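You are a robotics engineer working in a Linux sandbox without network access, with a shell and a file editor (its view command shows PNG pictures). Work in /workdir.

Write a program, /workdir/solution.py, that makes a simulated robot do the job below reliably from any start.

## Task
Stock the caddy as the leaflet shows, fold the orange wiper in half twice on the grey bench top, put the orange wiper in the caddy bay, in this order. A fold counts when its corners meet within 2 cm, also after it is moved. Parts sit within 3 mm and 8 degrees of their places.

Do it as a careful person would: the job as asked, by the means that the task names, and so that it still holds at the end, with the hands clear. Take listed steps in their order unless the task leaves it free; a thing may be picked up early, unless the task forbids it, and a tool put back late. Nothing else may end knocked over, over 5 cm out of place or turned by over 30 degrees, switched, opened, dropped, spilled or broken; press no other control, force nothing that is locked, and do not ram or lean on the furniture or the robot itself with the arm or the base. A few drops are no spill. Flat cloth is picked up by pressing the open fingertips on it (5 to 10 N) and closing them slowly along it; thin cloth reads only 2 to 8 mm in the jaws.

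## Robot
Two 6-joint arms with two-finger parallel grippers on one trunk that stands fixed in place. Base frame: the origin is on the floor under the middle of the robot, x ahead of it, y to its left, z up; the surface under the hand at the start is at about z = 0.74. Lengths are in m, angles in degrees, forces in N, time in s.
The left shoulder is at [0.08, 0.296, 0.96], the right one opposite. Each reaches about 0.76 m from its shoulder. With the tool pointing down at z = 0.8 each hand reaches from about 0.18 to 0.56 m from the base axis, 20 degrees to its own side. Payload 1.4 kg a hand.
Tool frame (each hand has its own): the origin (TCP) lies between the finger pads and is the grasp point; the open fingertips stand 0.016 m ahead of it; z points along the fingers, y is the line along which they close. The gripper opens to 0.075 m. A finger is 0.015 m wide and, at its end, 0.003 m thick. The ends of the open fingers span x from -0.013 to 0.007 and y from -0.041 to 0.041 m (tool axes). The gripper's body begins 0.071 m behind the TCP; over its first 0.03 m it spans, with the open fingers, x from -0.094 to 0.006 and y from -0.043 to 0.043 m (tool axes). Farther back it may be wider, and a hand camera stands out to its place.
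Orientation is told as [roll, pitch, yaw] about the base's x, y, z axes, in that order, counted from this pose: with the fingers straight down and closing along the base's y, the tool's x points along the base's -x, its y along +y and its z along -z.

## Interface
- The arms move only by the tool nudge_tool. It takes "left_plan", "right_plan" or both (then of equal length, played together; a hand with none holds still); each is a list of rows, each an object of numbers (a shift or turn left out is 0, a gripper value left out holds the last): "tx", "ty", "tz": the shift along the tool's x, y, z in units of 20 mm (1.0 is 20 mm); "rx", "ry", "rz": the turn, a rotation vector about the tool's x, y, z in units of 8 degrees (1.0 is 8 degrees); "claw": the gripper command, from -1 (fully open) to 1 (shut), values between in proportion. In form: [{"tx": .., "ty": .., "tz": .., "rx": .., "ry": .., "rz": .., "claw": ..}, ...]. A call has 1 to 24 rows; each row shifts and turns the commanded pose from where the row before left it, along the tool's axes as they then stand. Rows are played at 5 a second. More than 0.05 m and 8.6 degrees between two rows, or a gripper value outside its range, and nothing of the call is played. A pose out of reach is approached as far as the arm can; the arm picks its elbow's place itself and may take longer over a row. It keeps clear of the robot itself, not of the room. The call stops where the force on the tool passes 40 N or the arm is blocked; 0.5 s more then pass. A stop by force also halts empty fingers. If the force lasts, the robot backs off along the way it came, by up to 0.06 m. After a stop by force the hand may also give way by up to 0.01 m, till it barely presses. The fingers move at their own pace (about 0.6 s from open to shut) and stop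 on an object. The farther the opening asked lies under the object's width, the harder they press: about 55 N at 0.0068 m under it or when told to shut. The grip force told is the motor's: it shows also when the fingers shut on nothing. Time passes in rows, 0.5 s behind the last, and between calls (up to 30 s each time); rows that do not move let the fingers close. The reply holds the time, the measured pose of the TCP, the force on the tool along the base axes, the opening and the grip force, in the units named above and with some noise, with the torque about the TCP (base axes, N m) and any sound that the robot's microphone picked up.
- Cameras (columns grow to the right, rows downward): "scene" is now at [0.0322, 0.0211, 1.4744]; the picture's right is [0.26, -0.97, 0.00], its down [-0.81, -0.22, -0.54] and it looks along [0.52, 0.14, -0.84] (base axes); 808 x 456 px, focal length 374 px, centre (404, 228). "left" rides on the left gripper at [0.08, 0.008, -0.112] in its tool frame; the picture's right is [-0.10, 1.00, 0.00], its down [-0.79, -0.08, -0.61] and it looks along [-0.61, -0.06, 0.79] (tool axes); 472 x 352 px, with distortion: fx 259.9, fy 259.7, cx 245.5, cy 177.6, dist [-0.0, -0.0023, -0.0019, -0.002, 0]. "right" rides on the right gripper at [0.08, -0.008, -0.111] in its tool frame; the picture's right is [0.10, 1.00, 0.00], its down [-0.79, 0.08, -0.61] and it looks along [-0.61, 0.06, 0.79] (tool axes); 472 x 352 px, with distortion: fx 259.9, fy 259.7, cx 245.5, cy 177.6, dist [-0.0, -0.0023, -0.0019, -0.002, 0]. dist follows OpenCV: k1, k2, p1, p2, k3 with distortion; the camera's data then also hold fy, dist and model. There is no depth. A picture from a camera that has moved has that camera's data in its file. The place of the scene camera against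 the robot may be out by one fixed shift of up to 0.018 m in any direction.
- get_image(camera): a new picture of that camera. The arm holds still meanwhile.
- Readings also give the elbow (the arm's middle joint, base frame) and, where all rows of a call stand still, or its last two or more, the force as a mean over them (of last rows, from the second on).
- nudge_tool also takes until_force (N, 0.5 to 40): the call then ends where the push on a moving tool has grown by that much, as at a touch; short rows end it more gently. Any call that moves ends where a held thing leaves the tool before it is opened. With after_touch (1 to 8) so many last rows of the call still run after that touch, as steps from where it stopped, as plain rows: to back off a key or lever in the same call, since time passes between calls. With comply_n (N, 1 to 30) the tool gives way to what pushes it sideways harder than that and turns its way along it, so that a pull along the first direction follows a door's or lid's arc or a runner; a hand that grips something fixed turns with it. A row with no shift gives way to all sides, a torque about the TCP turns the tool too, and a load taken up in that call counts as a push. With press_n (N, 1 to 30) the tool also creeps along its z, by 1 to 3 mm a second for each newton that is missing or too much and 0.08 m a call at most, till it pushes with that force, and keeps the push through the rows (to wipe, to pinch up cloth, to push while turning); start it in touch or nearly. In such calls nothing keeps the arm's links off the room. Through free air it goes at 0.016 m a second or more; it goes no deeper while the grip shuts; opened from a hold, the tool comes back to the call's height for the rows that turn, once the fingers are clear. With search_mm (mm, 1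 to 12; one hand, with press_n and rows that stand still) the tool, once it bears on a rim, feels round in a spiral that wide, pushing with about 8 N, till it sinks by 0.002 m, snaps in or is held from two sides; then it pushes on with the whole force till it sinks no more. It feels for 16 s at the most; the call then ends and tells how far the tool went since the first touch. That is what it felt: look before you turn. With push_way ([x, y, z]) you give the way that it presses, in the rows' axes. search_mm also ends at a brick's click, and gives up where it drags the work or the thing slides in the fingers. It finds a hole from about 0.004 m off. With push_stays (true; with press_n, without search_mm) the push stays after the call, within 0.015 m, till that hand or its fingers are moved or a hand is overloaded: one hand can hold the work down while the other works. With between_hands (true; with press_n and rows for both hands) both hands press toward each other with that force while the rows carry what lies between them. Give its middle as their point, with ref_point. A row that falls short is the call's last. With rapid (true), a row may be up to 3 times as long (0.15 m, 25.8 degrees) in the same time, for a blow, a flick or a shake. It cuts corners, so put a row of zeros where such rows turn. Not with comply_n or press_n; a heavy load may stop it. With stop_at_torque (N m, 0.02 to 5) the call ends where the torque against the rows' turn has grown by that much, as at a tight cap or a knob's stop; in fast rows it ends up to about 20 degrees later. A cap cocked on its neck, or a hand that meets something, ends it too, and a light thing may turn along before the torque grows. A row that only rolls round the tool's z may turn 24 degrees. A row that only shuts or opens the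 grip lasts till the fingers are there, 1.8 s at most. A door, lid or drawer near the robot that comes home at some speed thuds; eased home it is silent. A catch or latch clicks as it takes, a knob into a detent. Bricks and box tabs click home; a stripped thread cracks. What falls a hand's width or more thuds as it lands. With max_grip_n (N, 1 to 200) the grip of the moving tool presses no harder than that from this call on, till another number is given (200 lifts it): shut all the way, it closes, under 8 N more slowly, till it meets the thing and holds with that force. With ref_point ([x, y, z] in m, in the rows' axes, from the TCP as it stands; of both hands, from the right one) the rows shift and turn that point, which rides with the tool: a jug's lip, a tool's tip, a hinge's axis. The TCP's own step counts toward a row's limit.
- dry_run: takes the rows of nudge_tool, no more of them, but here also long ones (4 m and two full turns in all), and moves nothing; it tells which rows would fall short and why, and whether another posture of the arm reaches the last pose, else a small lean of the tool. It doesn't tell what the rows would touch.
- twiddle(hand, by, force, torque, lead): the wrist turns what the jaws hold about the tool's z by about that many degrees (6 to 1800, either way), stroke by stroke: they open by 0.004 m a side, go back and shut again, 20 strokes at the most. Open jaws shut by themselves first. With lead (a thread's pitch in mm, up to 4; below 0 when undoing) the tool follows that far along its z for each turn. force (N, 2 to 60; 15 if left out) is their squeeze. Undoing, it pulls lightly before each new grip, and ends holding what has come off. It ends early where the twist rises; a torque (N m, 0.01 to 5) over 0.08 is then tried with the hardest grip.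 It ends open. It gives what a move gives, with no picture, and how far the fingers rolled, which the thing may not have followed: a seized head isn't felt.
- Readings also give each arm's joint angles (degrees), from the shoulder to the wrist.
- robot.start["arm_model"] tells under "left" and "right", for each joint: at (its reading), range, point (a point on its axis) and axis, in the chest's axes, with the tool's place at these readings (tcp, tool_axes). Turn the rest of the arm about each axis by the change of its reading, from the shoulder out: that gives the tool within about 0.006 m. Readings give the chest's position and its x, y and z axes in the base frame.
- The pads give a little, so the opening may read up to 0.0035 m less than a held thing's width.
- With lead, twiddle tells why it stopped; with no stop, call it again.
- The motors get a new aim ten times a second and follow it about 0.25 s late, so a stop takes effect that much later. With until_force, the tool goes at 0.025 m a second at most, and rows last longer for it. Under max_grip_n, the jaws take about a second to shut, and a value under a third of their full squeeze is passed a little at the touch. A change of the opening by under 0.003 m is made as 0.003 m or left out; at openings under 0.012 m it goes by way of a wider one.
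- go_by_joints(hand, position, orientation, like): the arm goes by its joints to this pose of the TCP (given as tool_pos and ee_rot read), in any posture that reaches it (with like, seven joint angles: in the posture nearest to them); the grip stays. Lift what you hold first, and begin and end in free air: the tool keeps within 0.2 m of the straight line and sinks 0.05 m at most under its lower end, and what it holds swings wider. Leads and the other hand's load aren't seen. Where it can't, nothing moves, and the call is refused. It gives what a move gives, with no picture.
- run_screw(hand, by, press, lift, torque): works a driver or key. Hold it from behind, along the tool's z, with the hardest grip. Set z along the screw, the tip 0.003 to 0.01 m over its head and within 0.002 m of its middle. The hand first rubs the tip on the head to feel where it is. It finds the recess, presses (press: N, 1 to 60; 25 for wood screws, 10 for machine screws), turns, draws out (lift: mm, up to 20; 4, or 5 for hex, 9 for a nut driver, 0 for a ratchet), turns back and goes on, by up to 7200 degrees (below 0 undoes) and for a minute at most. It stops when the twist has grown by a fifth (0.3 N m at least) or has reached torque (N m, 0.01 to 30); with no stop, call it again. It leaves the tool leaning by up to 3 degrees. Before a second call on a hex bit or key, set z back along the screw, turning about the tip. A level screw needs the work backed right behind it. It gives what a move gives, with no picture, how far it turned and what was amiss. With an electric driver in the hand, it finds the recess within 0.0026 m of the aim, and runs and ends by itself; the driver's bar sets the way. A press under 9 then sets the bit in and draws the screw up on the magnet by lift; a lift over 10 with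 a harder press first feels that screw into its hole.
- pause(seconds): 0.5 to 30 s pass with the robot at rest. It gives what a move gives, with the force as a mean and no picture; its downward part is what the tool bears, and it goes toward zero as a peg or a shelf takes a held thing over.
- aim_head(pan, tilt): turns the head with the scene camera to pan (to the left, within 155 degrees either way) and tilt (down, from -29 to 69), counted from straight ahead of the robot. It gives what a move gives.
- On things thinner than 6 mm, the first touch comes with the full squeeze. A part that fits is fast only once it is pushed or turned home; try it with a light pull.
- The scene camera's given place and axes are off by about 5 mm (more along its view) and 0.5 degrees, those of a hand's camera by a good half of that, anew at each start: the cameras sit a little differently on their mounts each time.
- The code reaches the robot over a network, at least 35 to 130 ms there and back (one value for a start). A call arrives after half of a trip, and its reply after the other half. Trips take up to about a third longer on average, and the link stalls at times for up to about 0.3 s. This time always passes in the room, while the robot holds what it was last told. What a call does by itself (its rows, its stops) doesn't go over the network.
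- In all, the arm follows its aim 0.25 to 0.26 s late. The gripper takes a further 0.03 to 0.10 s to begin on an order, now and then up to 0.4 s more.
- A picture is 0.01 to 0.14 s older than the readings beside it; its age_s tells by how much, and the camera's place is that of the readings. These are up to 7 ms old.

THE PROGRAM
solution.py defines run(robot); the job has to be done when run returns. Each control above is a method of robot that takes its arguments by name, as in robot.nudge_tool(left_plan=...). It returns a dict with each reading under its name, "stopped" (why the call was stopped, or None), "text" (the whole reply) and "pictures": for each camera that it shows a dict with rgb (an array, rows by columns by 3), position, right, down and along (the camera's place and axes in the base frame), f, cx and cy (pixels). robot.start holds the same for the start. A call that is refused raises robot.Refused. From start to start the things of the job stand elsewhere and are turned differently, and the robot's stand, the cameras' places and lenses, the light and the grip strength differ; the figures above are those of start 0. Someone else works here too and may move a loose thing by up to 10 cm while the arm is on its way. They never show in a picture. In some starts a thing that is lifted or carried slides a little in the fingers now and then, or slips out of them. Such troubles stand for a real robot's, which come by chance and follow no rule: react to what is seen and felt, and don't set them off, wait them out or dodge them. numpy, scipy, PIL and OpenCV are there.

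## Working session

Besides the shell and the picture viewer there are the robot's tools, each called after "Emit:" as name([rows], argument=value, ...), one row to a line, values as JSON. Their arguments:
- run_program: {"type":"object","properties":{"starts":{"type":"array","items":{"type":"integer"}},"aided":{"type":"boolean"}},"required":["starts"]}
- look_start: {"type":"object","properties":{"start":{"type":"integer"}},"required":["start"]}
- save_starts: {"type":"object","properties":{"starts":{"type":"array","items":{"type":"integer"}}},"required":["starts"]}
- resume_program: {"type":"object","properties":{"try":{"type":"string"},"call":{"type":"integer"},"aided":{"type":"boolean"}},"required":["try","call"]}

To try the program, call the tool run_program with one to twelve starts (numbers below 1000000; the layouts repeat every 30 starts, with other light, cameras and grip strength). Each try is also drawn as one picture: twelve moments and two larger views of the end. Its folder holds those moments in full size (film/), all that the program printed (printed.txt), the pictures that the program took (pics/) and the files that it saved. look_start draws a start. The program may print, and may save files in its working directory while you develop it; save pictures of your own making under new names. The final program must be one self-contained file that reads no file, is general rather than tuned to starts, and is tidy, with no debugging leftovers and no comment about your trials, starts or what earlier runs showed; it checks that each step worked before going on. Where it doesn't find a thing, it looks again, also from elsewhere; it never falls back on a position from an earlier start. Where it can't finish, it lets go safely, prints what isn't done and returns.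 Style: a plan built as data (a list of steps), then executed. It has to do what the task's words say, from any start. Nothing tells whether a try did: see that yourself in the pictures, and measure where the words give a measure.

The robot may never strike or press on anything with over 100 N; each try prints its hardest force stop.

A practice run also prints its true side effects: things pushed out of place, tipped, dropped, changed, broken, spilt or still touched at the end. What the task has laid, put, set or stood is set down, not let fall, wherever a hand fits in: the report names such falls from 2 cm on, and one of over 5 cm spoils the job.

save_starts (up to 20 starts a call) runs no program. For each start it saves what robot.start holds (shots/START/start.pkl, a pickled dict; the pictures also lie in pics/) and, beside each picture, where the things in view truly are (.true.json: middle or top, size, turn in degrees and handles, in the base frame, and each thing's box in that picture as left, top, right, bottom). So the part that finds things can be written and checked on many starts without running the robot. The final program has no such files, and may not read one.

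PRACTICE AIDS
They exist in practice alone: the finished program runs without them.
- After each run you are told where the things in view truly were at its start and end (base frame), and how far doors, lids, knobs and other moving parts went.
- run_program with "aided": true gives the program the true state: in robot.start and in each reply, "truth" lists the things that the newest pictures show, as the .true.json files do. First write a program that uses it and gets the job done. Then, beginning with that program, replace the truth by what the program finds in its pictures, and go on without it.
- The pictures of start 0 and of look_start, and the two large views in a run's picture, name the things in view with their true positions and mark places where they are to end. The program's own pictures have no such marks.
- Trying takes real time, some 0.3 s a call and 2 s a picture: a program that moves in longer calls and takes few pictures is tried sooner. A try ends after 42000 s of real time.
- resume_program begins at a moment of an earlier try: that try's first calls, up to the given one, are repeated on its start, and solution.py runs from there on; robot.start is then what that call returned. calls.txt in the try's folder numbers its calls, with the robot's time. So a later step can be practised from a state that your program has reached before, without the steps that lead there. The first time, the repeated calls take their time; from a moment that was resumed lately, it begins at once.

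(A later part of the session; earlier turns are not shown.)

View /workdir/view/v.png

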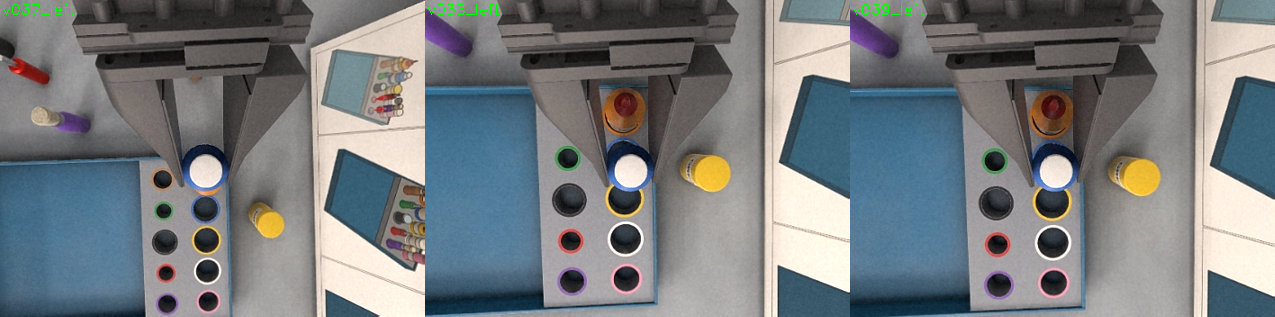

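```bash
cd /workdir/dev; cp /tmp/t.py zz.py; python3 zz.py
```

```text
[ 0.6118 -0.0219  0.74  ] 0.0 {'name': 'leaflet', 'centre': [0.707, -0.02, 0.873], 'size': [0.42, 0.193, 0.265], 'yaw': -88.0, 'tilt': 0, 'foot_top_z': [0.74, 1.005]}
[0.]
```

View /workdir/view/v.png

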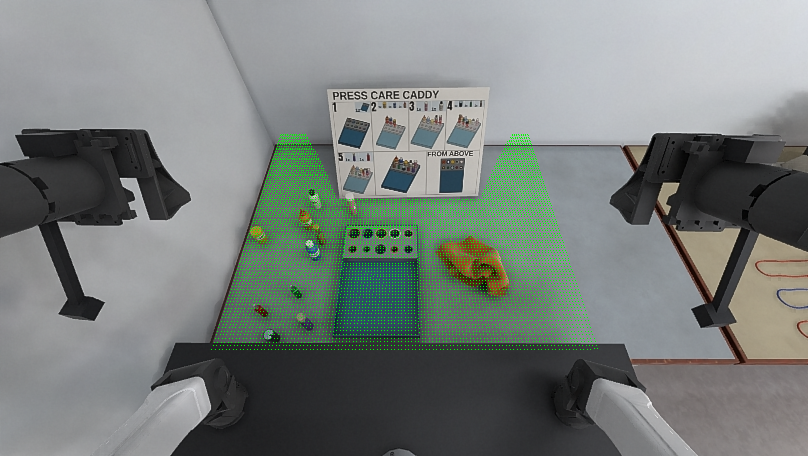

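```bash
cd /workdir/dev; cat > parts.py <<'E'
_plan=make_plan
def make_plan(): return _plan()[:-7]
_D.until=650
E
python3 build.py parts.py; cat > PP.sh <<'E'
#!/bin/bash
cd /workdir/runs; for R in $(ls -d $1_*); do echo "$R: ok $(grep -c 'RESULT.*True' $R/log.txt) sinks $(grep -c '\] in ' $R/log.txt) grips $(grep -c '\] grip ' $R/log.txt) $(tail -1 $R/log.txt | grep -o ' t[0-9]*' | head -1) $(grep -E 'TROUBLE|CRASH|MOVED' $R/log.txt | sed -E 's/^\[[0-9]+s (c[0-9]+) t[0-9.]+\] (TROUBLE [^ ]*)?/\1/' | cut -c1-70 | head -8 | tr '\n' ';') $(tail -1 $R/printed.txt | cut -c1-80)"; done
E
chmod +x PP.sh
```

```text
(no output)
```

Emit:
run_program(starts=[11,12,13,14,16,17,18,19,20,21,23,25], aided=true)

```text
start 11: the program ran to its end; ended at 747 s after 439 calls; force stops 0; side effects: none; picture: runs/195_start11/film.png
truly, at the start (base frame, m): oil bottle middle [0.585, 0.254, 0.784], turned -75.0 degrees; spirit bottle middle [0.661, 0.334, 0.778], turned -71.0 degrees; grease pot middle [0.514, 0.28, 0.764], turned 101.0 degrees; polish bottle middle [0.418, 0.35, 0.774], turned 6.0 degrees; swab tube middle [0.641, 0.167, 0.78], turned 133.0 degrees; brass brush middle [0.485, 0.347, 0.781], turned -115.0 degrees; go gauge middle [0.342, 0.262, 0.773], turned -98.0 degrees; loupe middle [0.643, 0.281, 0.761], turned -172.0 degrees; no-go gauge middle [0.29, 0.241, 0.773], turned -77.0 degrees; bristle brush middle [0.402, 0.255, 0.781], turned -125.0 degrees; orange wiper middle [0.543, -0.238, 0.763], its own corners [[0.542, -0.229, 0.741], [0.467, -0.296, 0.741], [0.576, -0.217, 0.768], [0.583, -0.122, 0.748]], 21% lying open; grey bench top top [0.598, -0.11, 0.74], turned -90.0 degrees; caddy bay top [0.398, 0.105, 0.744],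 turned -90.0 degrees; care caddy middle [0.448, 0.105, 0.752], turned -90.0 degrees
truly, at the end (base frame, m): oil bottle middle [0.57, 0.18, 0.788], turned -87.0 degrees; spirit bottle middle [0.569, 0.143, 0.781], turned -29.0 degrees; grease pot middle [0.569, 0.105, 0.768], turned 94.0 degrees; polish bottle middle [0.57, 0.069, 0.778], turned -78.0 degrees; swab tube middle [0.569, 0.031, 0.784], turned 81.0 degrees; brass brush middle [0.522, 0.179, 0.785], turned -133.0 degrees; go gauge middle [0.521, 0.143, 0.776], turned -151.0 degrees; loupe middle [0.521, 0.105, 0.765], turned -179.0 degrees; no-go gauge middle [0.521, 0.069, 0.777], turned -66.0 degrees; bristle brush middle [0.521, 0.031, 0.785], turned -125.0 degrees; orange wiper middle [0.543, -0.238, 0.763], its own corners [[0.542, -0.229, 0.741], [0.467, -0.296, 0.741], [0.576, -0.217, 0.768], [0.583, -0.122, 0.748]], 21% lying open; grey bench top top [0.598, -0.11, 0.74], turned -90.0 degrees; caddy bay top [0.398, 0.105, 0.744], turned -90.0 degrees
Trouble: the grease pot is not found
Trouble: the grease pot is not where it should be
Trouble: the grease pot is not where it should be
Trouble: the grease pot is not where it should be
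The job is done.

start 12: the program ran to its end; ended at 421 s after 267 calls; force stops 0; side effects: none; picture: runs/195_start12/film.png
truly, at the start (base frame, m): oil bottle middle [0.588, 0.338, 0.784], turned -155.0 degrees; spirit bottle middle [0.676, 0.204, 0.778], turned -140.0 degrees; grease pot middle [0.281, 0.238, 0.764], turned -11.0 degrees; polish bottle middle [0.355, 0.437, 0.774], turned -89.0 degrees; swab tube middle [0.588, 0.258, 0.78], turned 148.0 degrees; brass brush middle [0.375, 0.323, 0.781], turned -76.0 degrees; go gauge middle [0.351, 0.254, 0.773], turned -119.0 degrees; loupe middle [0.469, 0.303, 0.761], turned -50.0 degrees; no-go gauge middle [0.329, 0.33, 0.773], turned -56.0 degrees; bristle brush middle [0.522, 0.296, 0.781], turned -102.0 degrees; orange wiper middle [0.437, -0.177, 0.758], its own corners [[0.422, -0.177, 0.741], [0.377, -0.265, 0.742], [0.463, -0.158, 0.761], [0.42, -0.083, 0.741]], 25% lying open; grey bench top top [0.598, -0.11, 0.74], turned -90.0 degrees; caddy bay top [0.398, 0.105, 0.744], turned -90.0 degrees; care caddy middle [0.448, 0.105, 0.752], turned -90.0 degrees
truly, at the end (base frame, m): oil bottle middle [0.571, 0.18, 0.788], turned -173.0 degrees; spirit bottle middle [0.571, 0.143, 0.781], turned 142.0 degrees; grease pot middle [0.57, 0.106, 0.768], turned -35.0 degrees; polish bottle middle [0.57, 0.068, 0.778], turned 112.0 degrees; swab tube middle [0.57, 0.031, 0.784], turned 149.0 degrees; brass brush middle [0.521, 0.179, 0.785], turned -82.0 degrees; go gauge middle [0.52, 0.143, 0.776], turned 175.0 degrees; loupe middle [0.521, 0.105, 0.765], turned -55.0 degrees; no-go gauge middle [0.52, 0.069, 0.777], turned -85.0 degrees; bristle brush middle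 [0.522, 0.031, 0.785], turned -114.0 degrees; orange wiper middle [0.437, -0.177, 0.758], its own corners [[0.422, -0.177, 0.741], [0.377, -0.265, 0.742], [0.463, -0.158, 0.761], [0.42, -0.083, 0.741]], 25% lying open; grey bench top top [0.598, -0.11, 0.74], turned -90.0 degrees; caddy bay top [0.398, 0.105, 0.744], turned -90.0 degrees
The job is done.

start 13: the program ran to its end; ended at 420 s after 277 calls; force stops 0; side effects: none; picture: runs/195_start13/film.png
truly, at the start (base frame, m): oil bottle middle [0.605, 0.26, 0.784], turned 17.0 degrees; spirit bottle middle [0.642, 0.357, 0.778], turned 129.0 degrees; grease pot middle [0.408, 0.311, 0.764], turned -91.0 degrees; polish bottle middle [0.545, 0.246, 0.774], turned -45.0 degrees; swab tube middle [0.34, 0.324, 0.78], turned 12.0 degrees; brass brush middle [0.493, 0.302, 0.781], turned -98.0 degrees; go gauge middle [0.334, 0.277, 0.773], turned -123.0 degrees; loupe middle [0.509, 0.38, 0.761], turned -62.0 degrees; no-go gauge middle [0.388, 0.384, 0.773], turned -75.0 degrees; bristle brush middle [0.38, 0.234, 0.781], turned -81.0 degrees; orange wiper middle [0.495, -0.244, 0.762], its own corners [[0.488, -0.232, 0.741], [0.417, -0.303, 0.741], [0.542, -0.241, 0.741], [0.557, -0.147, 0.741]], 24% lying open; grey bench top top [0.598, -0.11, 0.74], turned -90.0 degrees; caddy bay top [0.398, 0.105, 0.744], turned -90.0 degrees; care caddy middle [0.448, 0.105, 0.752], turned -90.0 degrees
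truly, at the end (base frame, m): oil bottle middle [0.569, 0.18, 0.788], turned 5.0 degrees; spirit bottle middle [0.57, 0.142, 0.781], turned 44.0 degrees; grease pot middle [0.57, 0.104, 0.768], turned -103.0 degrees; polish bottle middle [0.57, 0.069, 0.778], turned -111.0 degrees; swab tube middle [0.569, 0.031, 0.784], turned -35.0 degrees; brass brush middle [0.52, 0.178, 0.785], turned -110.0 degrees; go gauge middle [0.522, 0.143, 0.776], turned 153.0 degrees; loupe middle [0.521, 0.105, 0.765], turned -82.0 degrees; no-go gauge middle [0.521, 0.069, 0.777], turned -116.0 degrees; bristle brush middle [0.52, 0.032, 0.785], turned -87.0 degrees; orange wiper middle [0.495, -0.244, 0.762], its own corners [[0.488, -0.232, 0.741], [0.417, -0.303, 0.741], [0.542, -0.241, 0.741], [0.557, -0.147, 0.741]], 24% lying open; grey bench top top [0.598, -0.11, 0.74], turned -90.0 degrees; caddy bay top [0.398, 0.105, 0.744], turned -90.0 degrees
The job is done.

start 14: the program ran to its end; ended at 633 s after 415 calls; force stops 0; side effects: none; picture: runs/195_start14/film.png
truly, at the start (base frame, m): oil bottle middle [0.596, 0.351, 0.784], turned 41.0 degrees; spirit bottle middle [0.562, 0.227, 0.778], turned 58.0 degrees; grease pot middle [0.626, 0.226, 0.764], turned 78.0 degrees; polish bottle middle [0.735, 0.292, 0.774], turned 166.0 degrees; swab tube middle [0.338, 0.29, 0.78], turned 15.0 degrees; brass brush middle [0.511, 0.198, 0.781], turned -58.0 degrees; go gauge middle [0.406, 0.292, 0.773], turned -118.0 degrees; loupe middle [0.691, 0.167, 0.761], turned 61.0 degrees; no-go gauge middle [0.3, 0.25, 0.773], turned -109.0 degrees; bristle brush middle [0.464, 0.234, 0.781], turned -106.0 degrees; orange wiper middle [0.441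, -0.232, 0.763], its own corners [[0.444, -0.227, 0.741], [0.359, -0.276, 0.741], [0.481, -0.232, 0.756], [0.514, -0.147, 0.741]], 20% lying open; grey bench top top [0.598, -0.16, 0.74], turned -90.0 degrees; caddy bay top [0.398, 0.055, 0.744], turned -90.0 degrees; care caddy middle [0.448, 0.055, 0.752], turned -90.0 degrees
truly, at the end (base frame, m): oil bottle middle [0.571, 0.13, 0.788], turned 18.0 degrees; spirit bottle middle [0.569, 0.092, 0.781], turned 16.0 degrees; grease pot middle [0.57, 0.055, 0.768], turned 104.0 degrees; polish bottle middle [0.571, 0.018, 0.778], turned 94.0 degrees; swab tube middle [0.57, -0.02, 0.784], turned -40.0 degrees; brass brush middle [0.522, 0.128, 0.785], turned -53.0 degrees; go gauge middle [0.52, 0.092, 0.776], turned 104.0 degrees; loupe middle [0.52, 0.056, 0.765], turned 62.0 degrees; no-go gauge middle [0.52, 0.018, 0.777], turned -97.0 degrees; bristle brush middle [0.521, -0.019, 0.785], turned -107.0 degrees; orange wiper middle [0.441, -0.232, 0.763], its own corners [[0.444, -0.227, 0.741], [0.359, -0.276, 0.741], [0.481, -0.232, 0.756], [0.514, -0.147, 0.741]], 20% lying open; grey bench top top [0.598, -0.16, 0.74], turned -90.0 degrees; caddy bay top [0.398, 0.055, 0.744], turned -90.0 degrees
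Trouble: the grease pot is not found
The job is done.

start 16: the program ran to its end; ended at 435 s after 280 calls; force stops 0; side effects: none; picture: runs/195_start16/film.png
truly, at the start (base frame, m): oil bottle middle [0.536, 0.39, 0.784], turned -136.0 degrees; spirit bottle middle [0.672, 0.191, 0.778], turned -85.0 degrees; grease pot middle [0.381, 0.312, 0.764], turned -133.0 degrees; polish bottle middle [0.514, 0.197, 0.774], turned -150.0 degrees; swab tube middle [0.651, 0.245, 0.78], turned 41.0 degrees; brass brush middle [0.498, 0.271, 0.781], turned -80.0 degrees; go gauge middle [0.351, 0.256, 0.773], turned -109.0 degrees; loupe middle [0.295, 0.21, 0.761], turned -110.0 degrees; no-go gauge middle [0.444, 0.208, 0.773], turned -72.0 degrees; bristle brush middle [0.357, 0.193, 0.781], turned -63.0 degrees; orange wiper middle [0.573, -0.274, 0.764], its own corners [[0.568, -0.298, 0.741], [0.55, -0.369, 0.741], [0.608, -0.236, 0.741], [0.548, -0.161, 0.741]], 24% lying open; grey bench top top [0.598, -0.16, 0.74], turned -90.0 degrees; caddy bay top [0.398, 0.055, 0.744], turned -90.0 degrees; care caddy middle [0.448, 0.055, 0.752], turned -90.0 degrees
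truly, at the end (base frame, m): oil bottle middle [0.571, 0.129, 0.788], turned 158.0 degrees; spirit bottle middle [0.569, 0.093, 0.781], turned 171.0 degrees; grease pot middle [0.571, 0.055, 0.768], turned 154.0 degrees; polish bottle middle [0.569, 0.019, 0.778], turned 150.0 degrees; swab tube middle [0.57, -0.02, 0.784], turned 28.0 degrees; brass brush middle [0.52, 0.129, 0.785], turned -87.0 degrees; go gauge middle [0.521, 0.093, 0.776], turned -169.0 degrees; loupe middle [0.522, 0.056, 0.765], turned -86.0 degrees; no-go gauge middle [0.52, 0.019, 0.777], turned -78.0 degrees; bristle brush middle [0.521, -0.019, 0.785], turned -57.0 degrees; orange wiper middle [0.573, -0.274, 0.764], its own corners [[0.568, -0.298, 0.741], [0.55, -0.369, 0.741], [0.608, -0.236, 0.741], [0.548, -0.161, 0.741]], 24% lying open; grey bench top top [0.598, -0.16, 0.74], turned -90.0 degrees; caddy bay top [0.398, 0.055, 0.744], turned -90.0 degrees
The job is done.

start 17: the program ran to its end; ended at 408 s after 273 calls; force stops 0; side effects: none; picture: runs/195_start17/film.png
truly, at the start (base frame, m): oil bottle middle [0.443, 0.256, 0.784], turned -2.0 degrees; spirit bottle middle [0.705, 0.16, 0.778], turned -117.0 degrees; polish bottle middle [0.67, 0.212, 0.774], turned 130.0 degrees; swab tube middle [0.373, 0.335, 0.78], turned 65.0 degrees; brass brush middle [0.573, 0.236, 0.781], turned -60.0 degrees; go gauge middle [0.364, 0.195, 0.773], turned -91.0 degrees; loupe middle [0.515, 0.268, 0.761], turned -54.0 degrees; no-go gauge middle [0.399, 0.263, 0.773], turned -81.0 degrees; bristle brush middle [0.52, 0.214, 0.781], turned -95.0 degrees; orange wiper middle [0.513, -0.249, 0.763], its own corners [[0.511, -0.256, 0.741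], [0.451, -0.338, 0.741], [0.556, -0.25, 0.741], [0.53, -0.132, 0.747]], 21% lying open; grey bench top top [0.648, -0.16, 0.74], turned -90.0 degrees; caddy bay top [0.448, 0.055, 0.744], turned -90.0 degrees; care caddy middle [0.498, 0.055, 0.752], turned -90.0 degrees
truly, at the end (base frame, m): oil bottle middle [0.619, 0.129, 0.788], turned -7.0 degrees; spirit bottle middle [0.621, 0.091, 0.781], turned -106.0 degrees; grease pot middle [0.621, 0.055, 0.768], turned 129.0 degrees; polish bottle middle [0.619, 0.017, 0.778], turned 149.0 degrees; swab tube middle [0.619, -0.018, 0.784], turned 17.0 degrees; brass brush middle [0.571, 0.13, 0.785], turned -71.0 degrees; go gauge middle [0.57, 0.092, 0.776], turned -44.0 degrees; loupe middle [0.57, 0.055, 0.765], turned -60.0 degrees; no-go gauge middle [0.57, 0.018, 0.777], turned -93.0 degrees; bristle brush middle [0.572, -0.019, 0.785], turned -101.0 degrees; orange wiper middle [0.513, -0.249, 0.763], its own corners [[0.511, -0.256, 0.741], [0.451, -0.338, 0.741], [0.556, -0.25, 0.741], [0.53, -0.132, 0.747]], 21% lying open; grey bench top top [0.648, -0.16, 0.74], turned -90.0 degrees; caddy bay top [0.448, 0.055, 0.744], turned -90.0 degrees
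The job is done.

start 18: the program ran to its end; ended at 439 s after 282 calls; force stops 0; side effects: none; picture: runs/195_start18/film.png
truly, at the start (base frame, m): oil bottle middle [0.607, 0.326, 0.784], turned -90.0 degrees; spirit bottle middle [0.67, 0.306, 0.778], turned 18.0 degrees; grease pot middle [0.462, 0.385, 0.764], turned 83.0 degrees; polish bottle middle [0.522, 0.233, 0.774], turned -92.0 degrees; swab tube middle [0.603, 0.424, 0.78], turned 33.0 degrees; brass brush middle [0.595, 0.276, 0.781], turned -119.0 degrees; go gauge middle [0.407, 0.253, 0.773], turned -97.0 degrees; loupe middle [0.548, 0.401, 0.761], turned -92.0 degrees; no-go gauge middle [0.383, 0.331, 0.773], turned -106.0 degrees; bristle brush middle [0.535, 0.321, 0.781], turned -109.0 degrees; orange wiper middle [0.491, -0.18, 0.763], its own corners [[0.496, -0.176, 0.741], [0.475, -0.269, 0.741], [0.477, -0.152, 0.789], [0.455, -0.087, 0.741]], 20% lying open; grey bench top top [0.648, -0.11, 0.74], turned -90.0 degrees; caddy bay top [0.448, 0.105, 0.744], turned -90.0 degrees; care caddy middle [0.498, 0.105, 0.752], turned -90.0 degrees
truly, at the end (base frame, m): oil bottle middle [0.62, 0.179, 0.788], turned -90.0 degrees; spirit bottle middle [0.621, 0.141, 0.781], turned 56.0 degrees; grease pot middle [0.621, 0.104, 0.768], turned 43.0 degrees; polish bottle middle [0.62, 0.067, 0.778], turned -68.0 degrees; swab tube middle [0.619, 0.032, 0.784], turned 25.0 degrees; brass brush middle [0.572, 0.18, 0.785], turned -131.0 degrees; go gauge middle [0.571, 0.142, 0.776], turned -60.0 degrees; loupe middle [0.57, 0.106, 0.765], turned -115.0 degrees; no-go gauge middle [0.57, 0.069, 0.777], turned -130.0 degrees; bristle brush middle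 [0.57, 0.032, 0.785], turned -127.0 degrees; orange wiper middle [0.491, -0.18, 0.763], its own corners [[0.496, -0.176, 0.741], [0.475, -0.269, 0.741], [0.477, -0.152, 0.789], [0.455, -0.087, 0.741]], 20% lying open; grey bench top top [0.648, -0.11, 0.74], turned -90.0 degrees; caddy bay top [0.448, 0.105, 0.744], turned -90.0 degrees
Trouble: a move was cut short (stopped in row 5 (left hand): the held thing left the tool; the commanded pose is now the measured one)
Trouble: the grease pot is not where it should be
The job is done.

start 19: the program ran to its end; ended at 413 s after 272 calls; force stops 0; side effects: none; picture: runs/195_start19/film.png
truly, at the start (base frame, m): oil bottle middle [0.518, 0.343, 0.784], turned -39.0 degrees; spirit bottle middle [0.604, 0.198, 0.778], turned 88.0 degrees; grease pot middle [0.506, 0.444, 0.764], turned -132.0 degrees; polish bottle middle [0.639, 0.288, 0.774], turned -27.0 degrees; swab tube middle [0.385, 0.406, 0.78], turned 22.0 degrees; brass brush middle [0.435, 0.34, 0.781], turned -110.0 degrees; go gauge middle [0.391, 0.269, 0.773], turned -97.0 degrees; loupe middle [0.304, 0.34, 0.761], turned 13.0 degrees; no-go gauge middle [0.235, 0.249, 0.773], turned -62.0 degrees; bristle brush middle [0.43, 0.288, 0.781], turned -83.0 degrees; orange wiper middle [0.497, -0.192, 0.762], its own corners [[0.486, -0.203, 0.741], [0.475, -0.304, 0.757], [0.504, -0.182, 0.765], [0.451, -0.109, 0.741]], 23% lying open; grey bench top top [0.548, -0.11, 0.74], turned -90.0 degrees; caddy bay top [0.348, 0.105, 0.744], turned -90.0 degrees; care caddy middle [0.398, 0.105, 0.752], turned -90.0 degrees
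truly, at the end (base frame, m): oil bottle middle [0.52, 0.179, 0.788], turned -58.0 degrees; spirit bottle middle [0.521, 0.143, 0.781], turned 10.0 degrees; grease pot middle [0.52, 0.105, 0.768], turned 54.0 degrees; polish bottle middle [0.521, 0.068, 0.778], turned -93.0 degrees; swab tube middle [0.52, 0.032, 0.784], turned -62.0 degrees; brass brush middle [0.47, 0.18, 0.785], turned -122.0 degrees; go gauge middle [0.472, 0.143, 0.776], turned -102.0 degrees; loupe middle [0.472, 0.105, 0.765], turned -89.0 degrees; no-go gauge middle [0.47, 0.068, 0.777], turned -117.0 degrees; bristle brush middle [0.471, 0.032, 0.785], turned -89.0 degrees; orange wiper middle [0.497, -0.192, 0.762], its own corners [[0.486, -0.203, 0.741], [0.475, -0.304, 0.757], [0.504, -0.182, 0.765], [0.451, -0.109, 0.741]], 23% lying open; grey bench top top [0.548, -0.11, 0.74], turned -90.0 degrees; caddy bay top [0.348, 0.105, 0.744], turned -90.0 degrees
The job is done.

start 20: the program ran to its end; ended at 381 s after 261 calls; force stops 0; side effects: none; picture: runs/195_start20/film.png
truly, at the start (base frame, m): oil bottle middle [0.651, 0.23, 0.784], turned -140.0 degrees; spirit bottle middle [0.436, 0.48, 0.778], turned 4.0 degrees; grease pot middle [0.523, 0.349, 0.764], turned -144.0 degrees; polish bottle middle [0.53, 0.295, 0.774], turned -28.0 degrees; swab tube middle [0.451, 0.406, 0.78], turned 69.0 degrees; brass brush middle [0.599, 0.359, 0.781], turned -83.0 degrees; go gauge middle [0.403, 0.393, 0.773], turned -77.0 degrees; loupe middle [0.379, 0.439, 0.761], turned -148.0 degrees; no-go gauge middle [0.383, 0.35, 0.773], turned -55.0 degrees; bristle brush middle [0.412, 0.303, 0.781], turned -119.0 degrees; orange wiper middle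 [0.482, -0.106, 0.764], its own corners [[0.491, -0.122, 0.741], [0.45, -0.193, 0.745], [0.517, -0.076, 0.741], [0.477, 0.015, 0.741]], 22% lying open; grey bench top top [0.598, -0.06, 0.74], turned -90.0 degrees; caddy bay top [0.398, 0.155, 0.744], turned -90.0 degrees; care caddy middle [0.448, 0.155, 0.752], turned -90.0 degrees
truly, at the end (base frame, m): oil bottle middle [0.57, 0.23, 0.788], turned -141.0 degrees; spirit bottle middle [0.569, 0.192, 0.781], turned 28.0 degrees; grease pot middle [0.57, 0.155, 0.768], turned 126.0 degrees; polish bottle middle [0.569, 0.118, 0.778], turned -94.0 degrees; swab tube middle [0.57, 0.082, 0.784], turned -9.0 degrees; brass brush middle [0.52, 0.23, 0.785], turned -101.0 degrees; go gauge middle [0.52, 0.193, 0.776], turned -168.0 degrees; loupe middle [0.52, 0.156, 0.765], turned 79.0 degrees; no-go gauge middle [0.521, 0.118, 0.777], turned -79.0 degrees; bristle brush middle [0.522, 0.081, 0.785], turned -131.0 degrees; orange wiper middle [0.482, -0.106, 0.764], its own corners [[0.491, -0.122, 0.741], [0.45, -0.193, 0.745], [0.517, -0.076, 0.741], [0.477, 0.015, 0.741]], 22% lying open; grey bench top top [0.598, -0.06, 0.74], turned -90.0 degrees; caddy bay top [0.398, 0.155, 0.744], turned -90.0 degrees
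The job is done.

start 21: the program ran to its end; ended at 917 s after 558 calls; force stops 0; side effects: none; picture: runs/195_start21/film.png
truly, at the start (base frame, m): oil bottle middle [0.648, 0.314, 0.784], turned -40.0 degrees; spirit bottle middle [0.464, 0.264, 0.778], turned 84.0 degrees; grease pot middle [0.283, 0.284, 0.764], turned -53.0 degrees; swab tube middle [0.583, 0.237, 0.78], turned 89.0 degrees; brass brush middle [0.41, 0.352, 0.781], turned -117.0 degrees; go gauge middle [0.344, 0.274, 0.773], turned -61.0 degrees; loupe middle [0.647, 0.256, 0.761], turned -40.0 degrees; no-go gauge middle [0.348, 0.324, 0.773], turned -88.0 degrees; bristle brush middle [0.389, 0.287, 0.781], turned -78.0 degrees; orange wiper middle [0.486, -0.219, 0.763], its own corners [[0.482, -0.229, 0.743], [0.447, -0.305, 0.744], [0.506, -0.185, 0.741], [0.477, -0.093, 0.741]], 25% lying open; grey bench top top [0.598, -0.11, 0.74], turned -90.0 degrees; caddy bay top [0.398, 0.105, 0.744], turned -90.0 degrees; care caddy middle [0.448, 0.105, 0.752], turned -90.0 degrees
truly, at the end (base frame, m): oil bottle middle [0.57, 0.18, 0.788], turned -58.0 degrees; spirit bottle middle [0.57, 0.142, 0.781], turned -5.0 degrees; grease pot middle [0.591, 0.109, 0.777], turned -103.0 degrees; polish bottle middle [0.57, 0.069, 0.778], turned 71.0 degrees; swab tube middle [0.57, 0.031, 0.784], turned 96.0 degrees; brass brush middle [0.521, 0.179, 0.785], turned -135.0 degrees; go gauge middle [0.52, 0.143, 0.777], turned -157.0 degrees; loupe middle [0.521, 0.106, 0.765], turned -51.0 degrees; no-go gauge middle [0.521, 0.067, 0.777], turned -139.0 degrees; bristle brush middle [0.389, 0.287, 0.781], turned -78.0 degrees; orange wiper middle [0.486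, -0.219, 0.763], its own corners [[0.482, -0.229, 0.743], [0.447, -0.305, 0.744], [0.506, -0.185, 0.741], [0.477, -0.093, 0.741]], 25% lying open; grey bench top top [0.598, -0.11, 0.74], turned -90.0 degrees; caddy bay top [0.398, 0.105, 0.744], turned -90.0 degrees; care caddy middle [0.448, 0.105, 0.752], turned -90.0 degrees; leaflet middle [0.769, 0.007, 0.873], turned -94.0 degrees
Trouble: the grease pot is not found
Trouble: the grease pot is not found
Trouble: the grease pot is not where it should be
Trouble: the grease pot is not found
Trouble: the grease pot is not found

start 23: the program ran to its end; ended at 445 s after 276 calls; force stops 0; side effects: none; picture: runs/195_start23/film.png
truly, at the start (base frame, m): oil bottle middle [0.341, 0.199, 0.784], turned -79.0 degrees; spirit bottle middle [0.627, 0.243, 0.778], turned 128.0 degrees; grease pot middle [0.456, 0.299, 0.764], turned -177.0 degrees; polish bottle middle [0.459, 0.362, 0.774], turned -66.0 degrees; swab tube middle [0.515, 0.22, 0.78], turned 58.0 degrees; brass brush middle [0.624, 0.317, 0.781], turned -97.0 degrees; go gauge middle [0.388, 0.234, 0.773], turned -103.0 degrees; loupe middle [0.534, 0.364, 0.761], turned 142.0 degrees; no-go gauge middle [0.413, 0.32, 0.773], turned -117.0 degrees; bristle brush middle [0.537, 0.265, 0.781], turned -52.0 degrees; orange wiper middle [0.536, -0.262, 0.762], its own corners [[0.537, -0.28, 0.741], [0.506, -0.346, 0.741], [0.552, -0.219, 0.741], [0.522, -0.137, 0.742]], 25% lying open; grey bench top top [0.648, -0.16, 0.74], turned -90.0 degrees; caddy bay top [0.448, 0.055, 0.744], turned -90.0 degrees; care caddy middle [0.498, 0.055, 0.752], turned -90.0 degrees
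truly, at the end (base frame, m): oil bottle middle [0.621, 0.129, 0.788], turned -54.0 degrees; spirit bottle middle [0.62, 0.092, 0.781], turned 136.0 degrees; grease pot middle [0.621, 0.054, 0.768], turned -105.0 degrees; polish bottle middle [0.619, 0.019, 0.778], turned -84.0 degrees; swab tube middle [0.621, -0.019, 0.784], turned 83.0 degrees; brass brush middle [0.572, 0.129, 0.785], turned -120.0 degrees; go gauge middle [0.57, 0.092, 0.776], turned -72.0 degrees; loupe middle [0.57, 0.056, 0.765], turned 118.0 degrees; no-go gauge middle [0.571, 0.019, 0.777], turned -146.0 degrees; bristle brush middle [0.572, -0.019, 0.785], turned -65.0 degrees; orange wiper middle [0.536, -0.262, 0.762], its own corners [[0.537, -0.28, 0.741], [0.506, -0.346, 0.741], [0.552, -0.219, 0.741], [0.522, -0.137, 0.742]], 25% lying open; grey bench top top [0.648, -0.16, 0.74], turned -90.0 degrees; caddy bay top [0.448, 0.055, 0.744], turned -90.0 degrees
Trouble: the grease pot is not where it should be
Trouble: a move was cut short (stopped in row 6 (left hand): the held thing left the tool; the commanded pose is now the measured one)
The job is done.

start 25: the program ran to its end; ended at 758 s after 460 calls; force stops 0; side effects: none; picture: runs/195_start25/film.png
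truly, at the start (base frame, m): oil bottle middle [0.507, 0.265, 0.784], turned -85.0 degrees; spirit bottle middle [0.41, 0.229, 0.778], turned -69.0 degrees; grease pot middle [0.462, 0.385, 0.764], turned 4.0 degrees; polish bottle middle [0.58, 0.252, 0.774], turned -128.0 degrees; swab tube middle [0.555, 0.142, 0.78], turned 46.0 degrees; brass brush middle [0.453, 0.217, 0.781], turned -90.0 degrees; go gauge middle [0.301, 0.254, 0.773], turned -85.0 degrees; loupe middle [0.197, 0.29, 0.761], turned 62.0 degrees; no-go gauge middle [0.254, 0.328, 0.773], turned -67.0 degrees; bristle brush middle [0.225, 0.215, 0.781], turned -93.0 degrees; orange wiper middle [0.373, -0.197, 0.763], its own corners [[0.375, -0.222, 0.741], [0.304, -0.263, 0.741], [0.411, -0.177, 0.748], [0.425, -0.092, 0.741]], 23% lying open; grey bench top top [0.498, -0.16, 0.74], turned -90.0 degrees; caddy bay top [0.298, 0.055, 0.744], turned -90.0 degrees; care caddy middle [0.348, 0.055, 0.752], turned -90.0 degrees; leaflet middle [0.707, -0.02, 0.873], turned -88.0 degrees
truly, at the end (base frame, m): oil bottle middle [0.47, 0.128, 0.788], turned -103.0 degrees; spirit bottle middle [0.471, 0.092, 0.781], turned -136.0 degrees; grease pot middle [0.47, 0.056, 0.768], turned -164.0 degrees; polish bottle middle [0.469, 0.017, 0.778], turned 160.0 degrees; swab tube middle [0.469, -0.018, 0.784], turned -8.0 degrees; brass brush middle [0.422, 0.128, 0.785], turned -84.0 degrees; go gauge middle [0.422, 0.093, 0.776], turned -151.0 degrees; loupe middle [0.42, 0.055, 0.765], turned -44.0 degrees; no-go gauge middle [0.42, 0.018, 0.777], turned 142.0 degrees; bristle brush middle [0.421, -0.018, 0.785], turned -176.0 degrees; orange wiper middle [0.373, -0.197, 0.763], its own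 corners [[0.375, -0.222, 0.741], [0.304, -0.263, 0.741], [0.411, -0.177, 0.748], [0.425, -0.092, 0.741]], 23% lying open; grey bench top top [0.498, -0.16, 0.74], turned -90.0 degrees; caddy bay top [0.298, 0.055, 0.744], turned -90.0 degrees
Trouble: the loupe is not where it should be
Trouble: the loupe is not found
Trouble: the loupe is not found
Trouble: the loupe is not found
Trouble: the loupe is not found
Not done: put the loupe into its socket
```

```bash
cd /workdir/dev; ./PP.sh 195
```

```text
195_start11: ok 12 sinks 16 grips 12  t745 c175 the grease pot is not found;c197 the grease pot is not where it should be;c218 the grease pot is not where it should be;c239 the grease pot is not where it should be; The job is done.
195_start12: ok 12 sinks 12 grips 10  t419  The job is done.
195_start13: ok 12 sinks 14 grips 10  t419  The job is done.
195_start14: ok 12 sinks 21 grips 13  t631 c162 the grease pot is not found; The job is done.
195_start16: ok 12 sinks 14 grips 10  t433  The job is done.
195_start17: ok 12 sinks 13 grips 10  t407  The job is done.
195_start18: ok 12 sinks 11 grips 11  t438 c85 a move was cut short (stopped in row 5 (left hand): the held thing;c115 the grease pot is not where it should be; The job is done.
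195_start19: ok 12 sinks 11 grips 10  t411  The job is done.
195_start20: ok 12 sinks 12 grips 10  t380  The job is done.
195_start21: ok 9 sinks 24 grips 9  c181 the grease pot is not found;c233 the grease pot is not found;c279 the grease pot is not where it should be;c326 the grease pot is not found;c372 the grease pot is not found; Trouble: the grease pot is not found
195_start23: ok 12 sinks 10 grips 11  t444 c101 the grease pot is not where it should be;c114 a move was cut short (stopped in row 6 (left hand): the held thin; The job is done.
195_start25: ok 11 sinks 11 grips 10  t756 c212 the loupe is not where it should be;c267 the loupe is not found;c303 the loupe is not found;c341 the loupe is not found;c383 the loupe is not found; Not done: put the loupe into its socket
```

```bash
cd /workdir/dev; for s in 21 11; do echo == $s; grep -E "\] (held|in|down|grip|sight [0-9]+|TROUBLE|direct).*grease" ../runs/195_start$s/log.txt | sed -E 's/^\[[0-9]+s c[0-9]+ t[0-9.]+\] //; s/grease( pot)?//; s/ +/ /g' | cut -c1-110 | sed -n 2,27p; done; echo == 25;  grep -E "\] (down|sight [0-9]+|TROUBLE).*loupe" ../runs/195_start25/log.txt | sed -E 's/^\[[0-9]+s c[0-9]+ t[0-9.]+\] //' | cut -c1-110 | sed -n 1,10p
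```

```text
== 21
direct True 0.0 12.6
sight 45 [0.83 0.86] err [-0.3 0. -0.2] tilt 0.0 0
sight 46 [0.82 0.86] err [-0. 0. -0.3] tilt 0.0 0
grip 0.028 0.028 [-1.2 2.1 -1.5]
held 47 [1.41 0.85 0.76 0.57 0.98 2.07] err [-0.5 -0.7 0.1] tilt 1.0 2
held 48 [0.47 0.24 0.35 0.31 0.48 0.18] err [ 0.1 -0.5 -0.3] tilt 0.5 1
in est [ 3. 2.1 15.6] true [ 0.3 2. 16.5] tilt 6 F [-0.6 0.4 2.5] lean 31
held 49 [0.35 0.26 0.33 0.21 0.3 1.19] err [-0.2 -2. -0.2] tilt 0.4 6
in est [ 5.4 2.7 16.4] true [-0.6 3.1 15.5] tilt 14 F [0.6 0.1 3.2] lean 31
held 50 [0.54 0.26 0.13 0.16 0.45 2.32] err [-0.6 -6.3 1.7] tilt 1.0 15
in est [ 1.7 1.5 17.2] true [-4.5 3.7 16.5] tilt 15 F [-0.4 -0.4 5. ] lean 30
held 51 [0.35 0.23 0.25 0.17 0.32 0.35] err [ 1.2 -6.1 1.6] tilt 0.5 15
in est [ 2.9 3.4 16.9] true [-3.6 2.6 16.5] tilt 15 F [1. 1. 2.9] lean 30
held 52 [0.05 0.17 0.08 0.06 0.35 7.93] err [ 3.3 -3.3 -6.1] tilt 0.7 17
in est [ 2.1 3.4 16.2] true [-2.5 3.4 15.5] tilt 16 F [-0.3 -2.1 2.1] lean 30
held 53 [ 0.15 0.09 0.05 0.15 0.3 19.6 ] err [ 0.6 -5.8 -18.7] tilt 0.9 17
in est [ 4.4 1.9 17. ] true [-4.5 3.7 16.5] tilt 16 F [1.3 0.7 5. ] lean 31
held 54 [0.48 0.23 0.23 0.19 0.42 0.39] err [ 2.2 -5.7 1.2] tilt 0.6 16
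in est [ 1.3 4.7 16.7] true [-4. 0.6 16.5] tilt 17 F [1. 0.4 2.7] lean 30
held 55 [0.47 0.6 0.18 0.17 0.54 7.36] err [ 0. -5.6 -5.5] tilt 2.1 18
in est [-1.6 -1.1 10.5] true [-3.5 3.6 16.5] tilt 17 F [-0.7 -1.5 0.2] lean 29
down est [ 5.1 -0.2 6.4] true [ 0.4 3. 14.5] tilt 26 F [ 0.1 -1. 2.5] lean 31
sight 58 [0.49 0.24] err [-0. 6. -5.5] tilt 2.1 69
sight 59 [0.12 0.28] err [ 0.5 7.8 -5.4] tilt 2.2 69
TROUBLE _pot the grease pot is not found
sight 61 [0.46 0.18] err [ 44.5 -14.2 -9.5] tilt 0.0 69
== 11
direct True 0.1 8.0
sight 54 [0.94 1. ] err [ 0.5 -1.2 -0.1] tilt 0.1 0
sight 55 [0.94 1. ] err [ 0.6 -1.2 -0. ] tilt 0.1 0
grip 0.028 0.0278 [-1.5 -0.8 -0.7]
held 56 [1.37 1.06 0.82 0.62 0.92 2.22] err [-1.5 -0.3 -0.8] tilt 0.7 2
held 57 [0.41 0.32 0.26 0.24 0.45 1.17] err [-1.2 -1.7 -0.7] tilt 0.2 1
in est [ 3.9 -1.4 15.2] true [ 0.1 2. 16.5] tilt 6 F [ 0.1 -1.1 4.6] lean 41
held 58 [0.13 0.24 0.02 0.17 0.43 7.69] err [-1.9 -4. -8.5] tilt 0.4 8
in est [ 2.1 -0.1 15.1] true [-1.9 2.1 16.5] tilt 9 F [-1.1 -1.9 3.5] lean 41
held 59 [0.29 0.24 0.19 0.16 0.36 1.04] err [-1.7 -3.1 -1.2] tilt 1.5 9
in est [ 1. 0.4 17.3] true [-2.7 5.2 18.5] tilt 9 F [-0.7 -0.4 2.6] lean 40
held 60 [0.25 0.25 0.18 0.17 0.29 1.26] err [-0.8 -4.6 -1.4] tilt 0.5 9
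in est [ 0.5 1.4 16.1] true [-4.8 3.3 17.5] tilt 9 F [-0.4 -1.9 2.5] lean 40
held 61 [0.51 0.33 0.3 0.24 0.48 2.17] err [-0.7 -2.9 -2.7] tilt 1.5 9
in est [ 3.4 -0.3 14.1] true [ 0.1 2. 15.5] tilt 12 F [-0. 1.7 3.1] lean 41
down est [10.3 -0.1 9.4] true [ 4.1 1.8 11.5] tilt 24 F [1.4 0.1 4.8] lean 42
sight 64 [0.31 0.2 ] err [ 0.1 6.5 -4.4] tilt 0.3 63
sight 65 [0.13 0.22] err [ 0.3 5.2 -4.5] tilt 0.3 63
TROUBLE _pot the grease pot is not found
sight 67 [0.68 0.15] err [16.6 -7.6 14.4] tilt 0.0 63
sight 68 [0.66 0.07] err [22.8 -7.4 -8.4] tilt 0.0 63
sight 69 [0.63 0.1 ] err [21.3 -8.1 14.5] tilt 0.0 63
sight 70 [0.71 0.12] err [-7.3 1.9 14.6] tilt 0.0 63
sight 71 [0.67 0.19] err [ 4.4 -49.1 14.5] tilt 0.0 63
sight 72 [0.66 0.12] err [26.3 -7.4 14.3] tilt 0.0 63
sight 73 [0.97 0.62] err [-12.3 6.1 5.4] tilt 86.1 63
== 25
sight 28 loupe [0.65 0.32] err [ 111.7 -480.8   -9. ] tilt 90.0 0
sight 29 loupe [0.55 0.35] err [ 112.5 -481.6   -8.8] tilt 89.6 0
sight 30 loupe [0.69 0.45] err [ 115.4 -482.6   -8.9] tilt 89.7 0
sight 32 loupe [0.61 0.85] err [-2.   4.2 -0.7] tilt 0.0 0
sight 69 loupe [0.12 0.44] err [-3.1  1.6 -0.1] tilt 0.1 0
TROUBLE loupe the loupe is not where it should be
sight 71 loupe [0.36 0.35] err [ 220.2 -231.8   22.9] tilt 0.0 0
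sight 72 loupe [0.18 0.3 ] err [ 220.  -232.5   22.9] tilt 0.0 0
sight 73 loupe [0.26 0.24] err [ 233.  -228.7   23. ] tilt 0.0 0
sight 74 loupe [0.3  0.33] err [ 219.6 -231.6   23.3] tilt 0.0 0
```

```bash
cd /workdir/dev; cat > s4.py <<'E'
import sys,re,glob,numpy as np
np.set_printoptions(precision=1,suppress=True)
rows=[]
for f in sorted(glob.glob(f'../runs/{sys.argv[1]}_*/log.txt')):
    first=False;L=open(f).read().split('\n')
    for k,l in enumerate(L):
        if '] grip ' in l: first=True
        if '] deck ' in l: deck=l.split('] deck ')[1]
        if '] over ' in l and first and '] in ' in L[k+1]:
            first=False; g=lambda l:[np.array(x.split(),float) for x in re.findall(r'\[([-\d. e]+)\]',l)]
            a,b=g(l),g(L[k+1]); rows.append((f.split('/')[2][9:],l.split('] over ')[1][:6],a[0],a[1],b[0],b[1],int(l.split()[-1]),deck))
for n in dict.fromkeys(r[1] for r in rows):
    R=[r for r in rows if r[1]==n]; e=np.array([r[2] for r in R]); t=np.array([r[3] for r in R]); print(n,len(R),'fail',sum(r[5][2]>14 for r in R),'est',e.mean(0),e.std(0),'true',t.mean(0),t.std(0),'true-est',(t-e).mean(0),(t-e).std(0),[r[6] for r in R])
for r in rows:
    if r[5][2]>14: print(*r)
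E
python3 s4.py 195; python3 full.py 4 0.85 195_start21:47,48,49,55 195_start11:56,57 195_start25:68,69
```

```text
oil bo 12 fail 1 est [-1.   0.2 21.4] [0.9 1.3 1.6] true [-0.8  0.9 21.3] [0.9 0.9 1.4] true-est [ 0.1  0.7 -0.1] [0.5 0.8 0.3] [25, 25, 30, 24, 50, 35, 29, 16, 35, 36, 35, 11]
spirit 12 fail 2 est [-0.3  0.1 20.1] [1.  1.5 2.3] true [-0.7  0.7 20.3] [1.2 1.  2.6] true-est [-0.4  0.6  0.2] [0.9 1.2 1. ] [39, 34, 34, 44, 44, 50, 50, 25, 45, 34, 45, 15]
grease 14 fail 6 est [-0.4 -0.6 20.6] [1.  1.6 2.1] true [-1.7  0.4 21. ] [1.2 1.1 2.6] true-est [-1.3  1.1  0.4] [0.8 1.3 1.3] [40, 60, 29, 45, 39, 46, 34, 55, 55, 35, 29, 30, 55, 40]
polish 12 fail 1 est [ 0.9 -0.6 23. ] [4.7 1.5 6. ] true [ 1.5  0.  23.2] [4.6 1.6 6.9] true-est [0.6 0.6 0.2] [0.9 0.7 1.2] [34, 35, 34, 49, 39, 39, 45, 30, 29, 54, 45, 24]
swab t 12 fail 2 est [-0.3  0.8 20.6] [1.1 1.6 2.3] true [-0.2  1.5 21. ] [1.5 1.2 2. ] true-est [0.1 0.7 0.4] [1.2 0.9 1.4] [35, 34, 34, 39, 45, 55, 45, 25, 30, 34, 55, 25]
brass  12 fail 2 est [-0.5 -0.2 21.7] [1.  0.8 1.6] true [-0.2  0.8 21.8] [1.  1.1 2.3] true-est [0.3 0.9 0. ] [0.8 0.7 1.2] [20, 21, 20, 20, 20, 25, 25, 21, 24, 20, 30, 20]
go gau 12 fail 5 est [-0.8 -0.3 20.9] [1.6 1.2 1.7] true [-1.9  0.6 21.7] [2.  1.1 2. ] true-est [-1.   0.9  0.7] [1.3 0.6 0.8] [10, 9, 15, 11, 14, 55, 55, 11, 4, 15, 54, 1]
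loupe  12 fail 3 est [-1.   0.  21.3] [1.9 0.9 2. ] true [-2.   0.6 23.2] [1.5 0.5 6.3] true-est [-0.9  0.6  1.8] [1.3 0.8 5.6] [30, 14, 14, 55, 19, 30, 25, 0, 0, 55, 25, 34]
no-go  12 fail 5 est [-1.1  0.1 21.2] [1.5 0.9 1.6] true [-1.6  0.9 21.8] [1.5 1.1 1.5] true-est [-0.5  0.8  0.6] [0.8 0.5 0.6] [20, 19, 18, 24, 24, 29, 25, 0, 15, 14, 30, 5]
bristl 11 fail 1 est [-0.5  0.4 21.5] [1.2 0.7 1.5] true [-0.   0.9 20.8] [1.4 0.9 1.8] true-est [ 0.4  0.4 -0.7] [0.9 0.4 0.7] [25, 25, 25, 30, 30, 40, 31, 20, 21, 40, 9]
11 grease [-0.2 -3.5 17.1] [-2.   0.1 17.5] [ 3.9 -1.4 15.2] [ 0.1  2.  16.5] 40 57 91 [ 0.9  0.1 -0.2]
11 go gau [-4.2 -0.6 17.6] [-4.5  0.1 18.5] [-2.1  1.2 16.1] [-2.7  1.4 18.5] 10 134 0 [0. 0. 0.]
12 loupe  [-1.3  0.3 21.1] [-1.1  0.8 21. ] [-2.1  0.8 16.9] [-2.1  0.7 18. ] 14 68 67 [ 0.2 -0.6  0.3]
12 no-go  [-1.7 -0.7 23.1] [-2.2  0.2 24.5] [ 1.9  0.2 15.4] [ 1.9  0.7 17.5] 19 74 56 [0. 0. 0.]
13 grease [ 0.8  3.5 18.4] [ 0.7  2.1 18.5] [ 2.4  0.5 16.4] [ 2.1 -0.7 16.5] 45 42 101 [ 0.3 -0.6 -0.3]
13 brass  [-2.2 -0.2 18.5] [-1.3  1.8 18. ] [ 3.8  0.3 18.2] [ 3.7  2.6 18. ] 20 58 112 [ 0.2  1.3 -0. ]
13 go gau [-0.1 -0.5 21.8] [-1.8  1.3 21.5] [-0.9 -0.5 17.5] [-2.8  1.5 17.5] 15 64 0 [0. 0. 0.]
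13 loupe  [-3.2  0.  18.2] [-2.1  0.7 18. ] [-1.7 -0.7 17.1] [-1.1  0.8 17. ] 14 70 66 [0.8 0.6 0.5]
14 spirit [-1.2 -1.  18.2] [-3.   0.2 17.5] [ 1.8  0.7 17. ] [ 0.1  2.  17.5] 44 37 104 [ 1.   0.1 -0.2]
14 grease [-0.2 -0.1 20.7] [-2.9  2.2 21.5] [ 3.1  1.2 16.2] [-0.8  3.  17.5] 39 48 89 [ 1.  -0.1  0.1]
14 brass  [-0.2  0.  20.9] [-0.3  2.  21. ] [ 1.4  0.3 16.5] [ 1.8  1.3 17. ] 20 104 120 [-0.2  0.1 -0.2]
14 go gau [-0.1  0.  21.9] [ 1.4  1.4 23.5] [-1.  -0.6 15.2] [ 2.1  0.7 17.5] 11 110 84 [-0.3 -0.3  0.2]
14 no-go  [-1.6 -0.8 21.6] [-1.4  0.3 22.5] [ 2.4  1.  15.8] [ 1.1  1.9 16.5] 24 121 67 [ 0.5 -0.2  0.5]
16 oil bo [-0.1  1.9 23.3] [-0.3  2.  23. ] [ 2.2  1.4 17. ] [ 1.8  1.3 17. ] 50 32 170 [-0.1 -0.2 -0.1]
16 grease [-2.5 -1.3 21.1] [-3.9  0.6 21.5] [-0.8  0.7 15.7] [-2.6  2.5 17.5] 34 43 96 [1.6 0.1 0.1]
16 go gau [-3.3 -3.  17.4] [-3.  -2.1 17.5] [-2.  -2.1 16.6] [-1.7 -1.5 17.5] 14 64 0 [0. 0. 0.]
17 swab t [ 1.   2.1 20.4] [ 3.2  2.8 21. ] [ 1.1  0.7 16.2] [ 2.1  0.9 17. ] 55 52 34 [0. 0. 0.]
18 bristl [ 2.1  0.7 24.3] [ 2.6  1.7 23. ] [ 1.6  0.2 17.1] [ 1.7  1.5 17. ] 31 85 30 [0. 0. 0.]
19 no-go  [-0.1  1.2 22.5] [-0.9  1.8 22.5] [-0.7  1.3 16.9] [-1.8  1.3 16.5] 0 77 31 [0. 0. 0.]
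20 swab t [ 1.9  2.3 23.2] [ 1.4  2.7 24. ] [ 1.1  1.5 15.5] [ 0.   2.2 17. ] 30 51 44 [0. 0. 0.]
20 go gau [-0.4 -0.7 21. ] [-1.   0.3 22.5] [-1.5 -2.2 16.1] [-2.2 -0.5 17.5] 4 62 0 [0. 0. 0.]
21 spirit [-0.3  1.7 22.1] [-1.9  3.1 22.5] [-0.2  1.4 16.8] [-1.9  2.1 17.5] 34 37 117 [ 0.8 -0.1  0.1]
21 grease [-0.5 -0.3 17.5] [-2.   0.3 17.5] [ 3.   2.1 15.6] [ 0.3  2.  16.5] 30 48 99 [ 1.1  0.2 -0.1]
21 polish [16.2 -2.6 42.2] [16.2 -2.8 45.5] [ 1.9 -3.1 12.3] [ 3.2 -4.  17.5] 54 181 83 [ 0.3  0.7 -0.2]
21 no-go  [-1.9  2.3 21. ] [-1.4  3.7 21.5] [-1.6  2.  16.9] [-1.4  3.7 18.5] 14 210 79 [0.9 1.1 0.2]
23 no-go  [-3.1  0.6 20.1] [-4.   1.3 21.5] [ 2.4  0.6 13.5] [ 0.5  1.3 14.5] 30 80 66 [0.6 0.2 0.5]
25 grease [ 0.1 -0.9 22.8] [-2.1  0.9 23.5] [ 1.4  3.3 16.8] [-0.2  5.  17.5] 40 46 93 [ 0.3 -0.2  0.2]
25 loupe  [-1.8 -2.  22.8] [-3.5  0.7 43. ] [-1.9 -2.5  7.8] [-3.5  0.7 28. ] 34 87 0 [0. 0. 0.]
```

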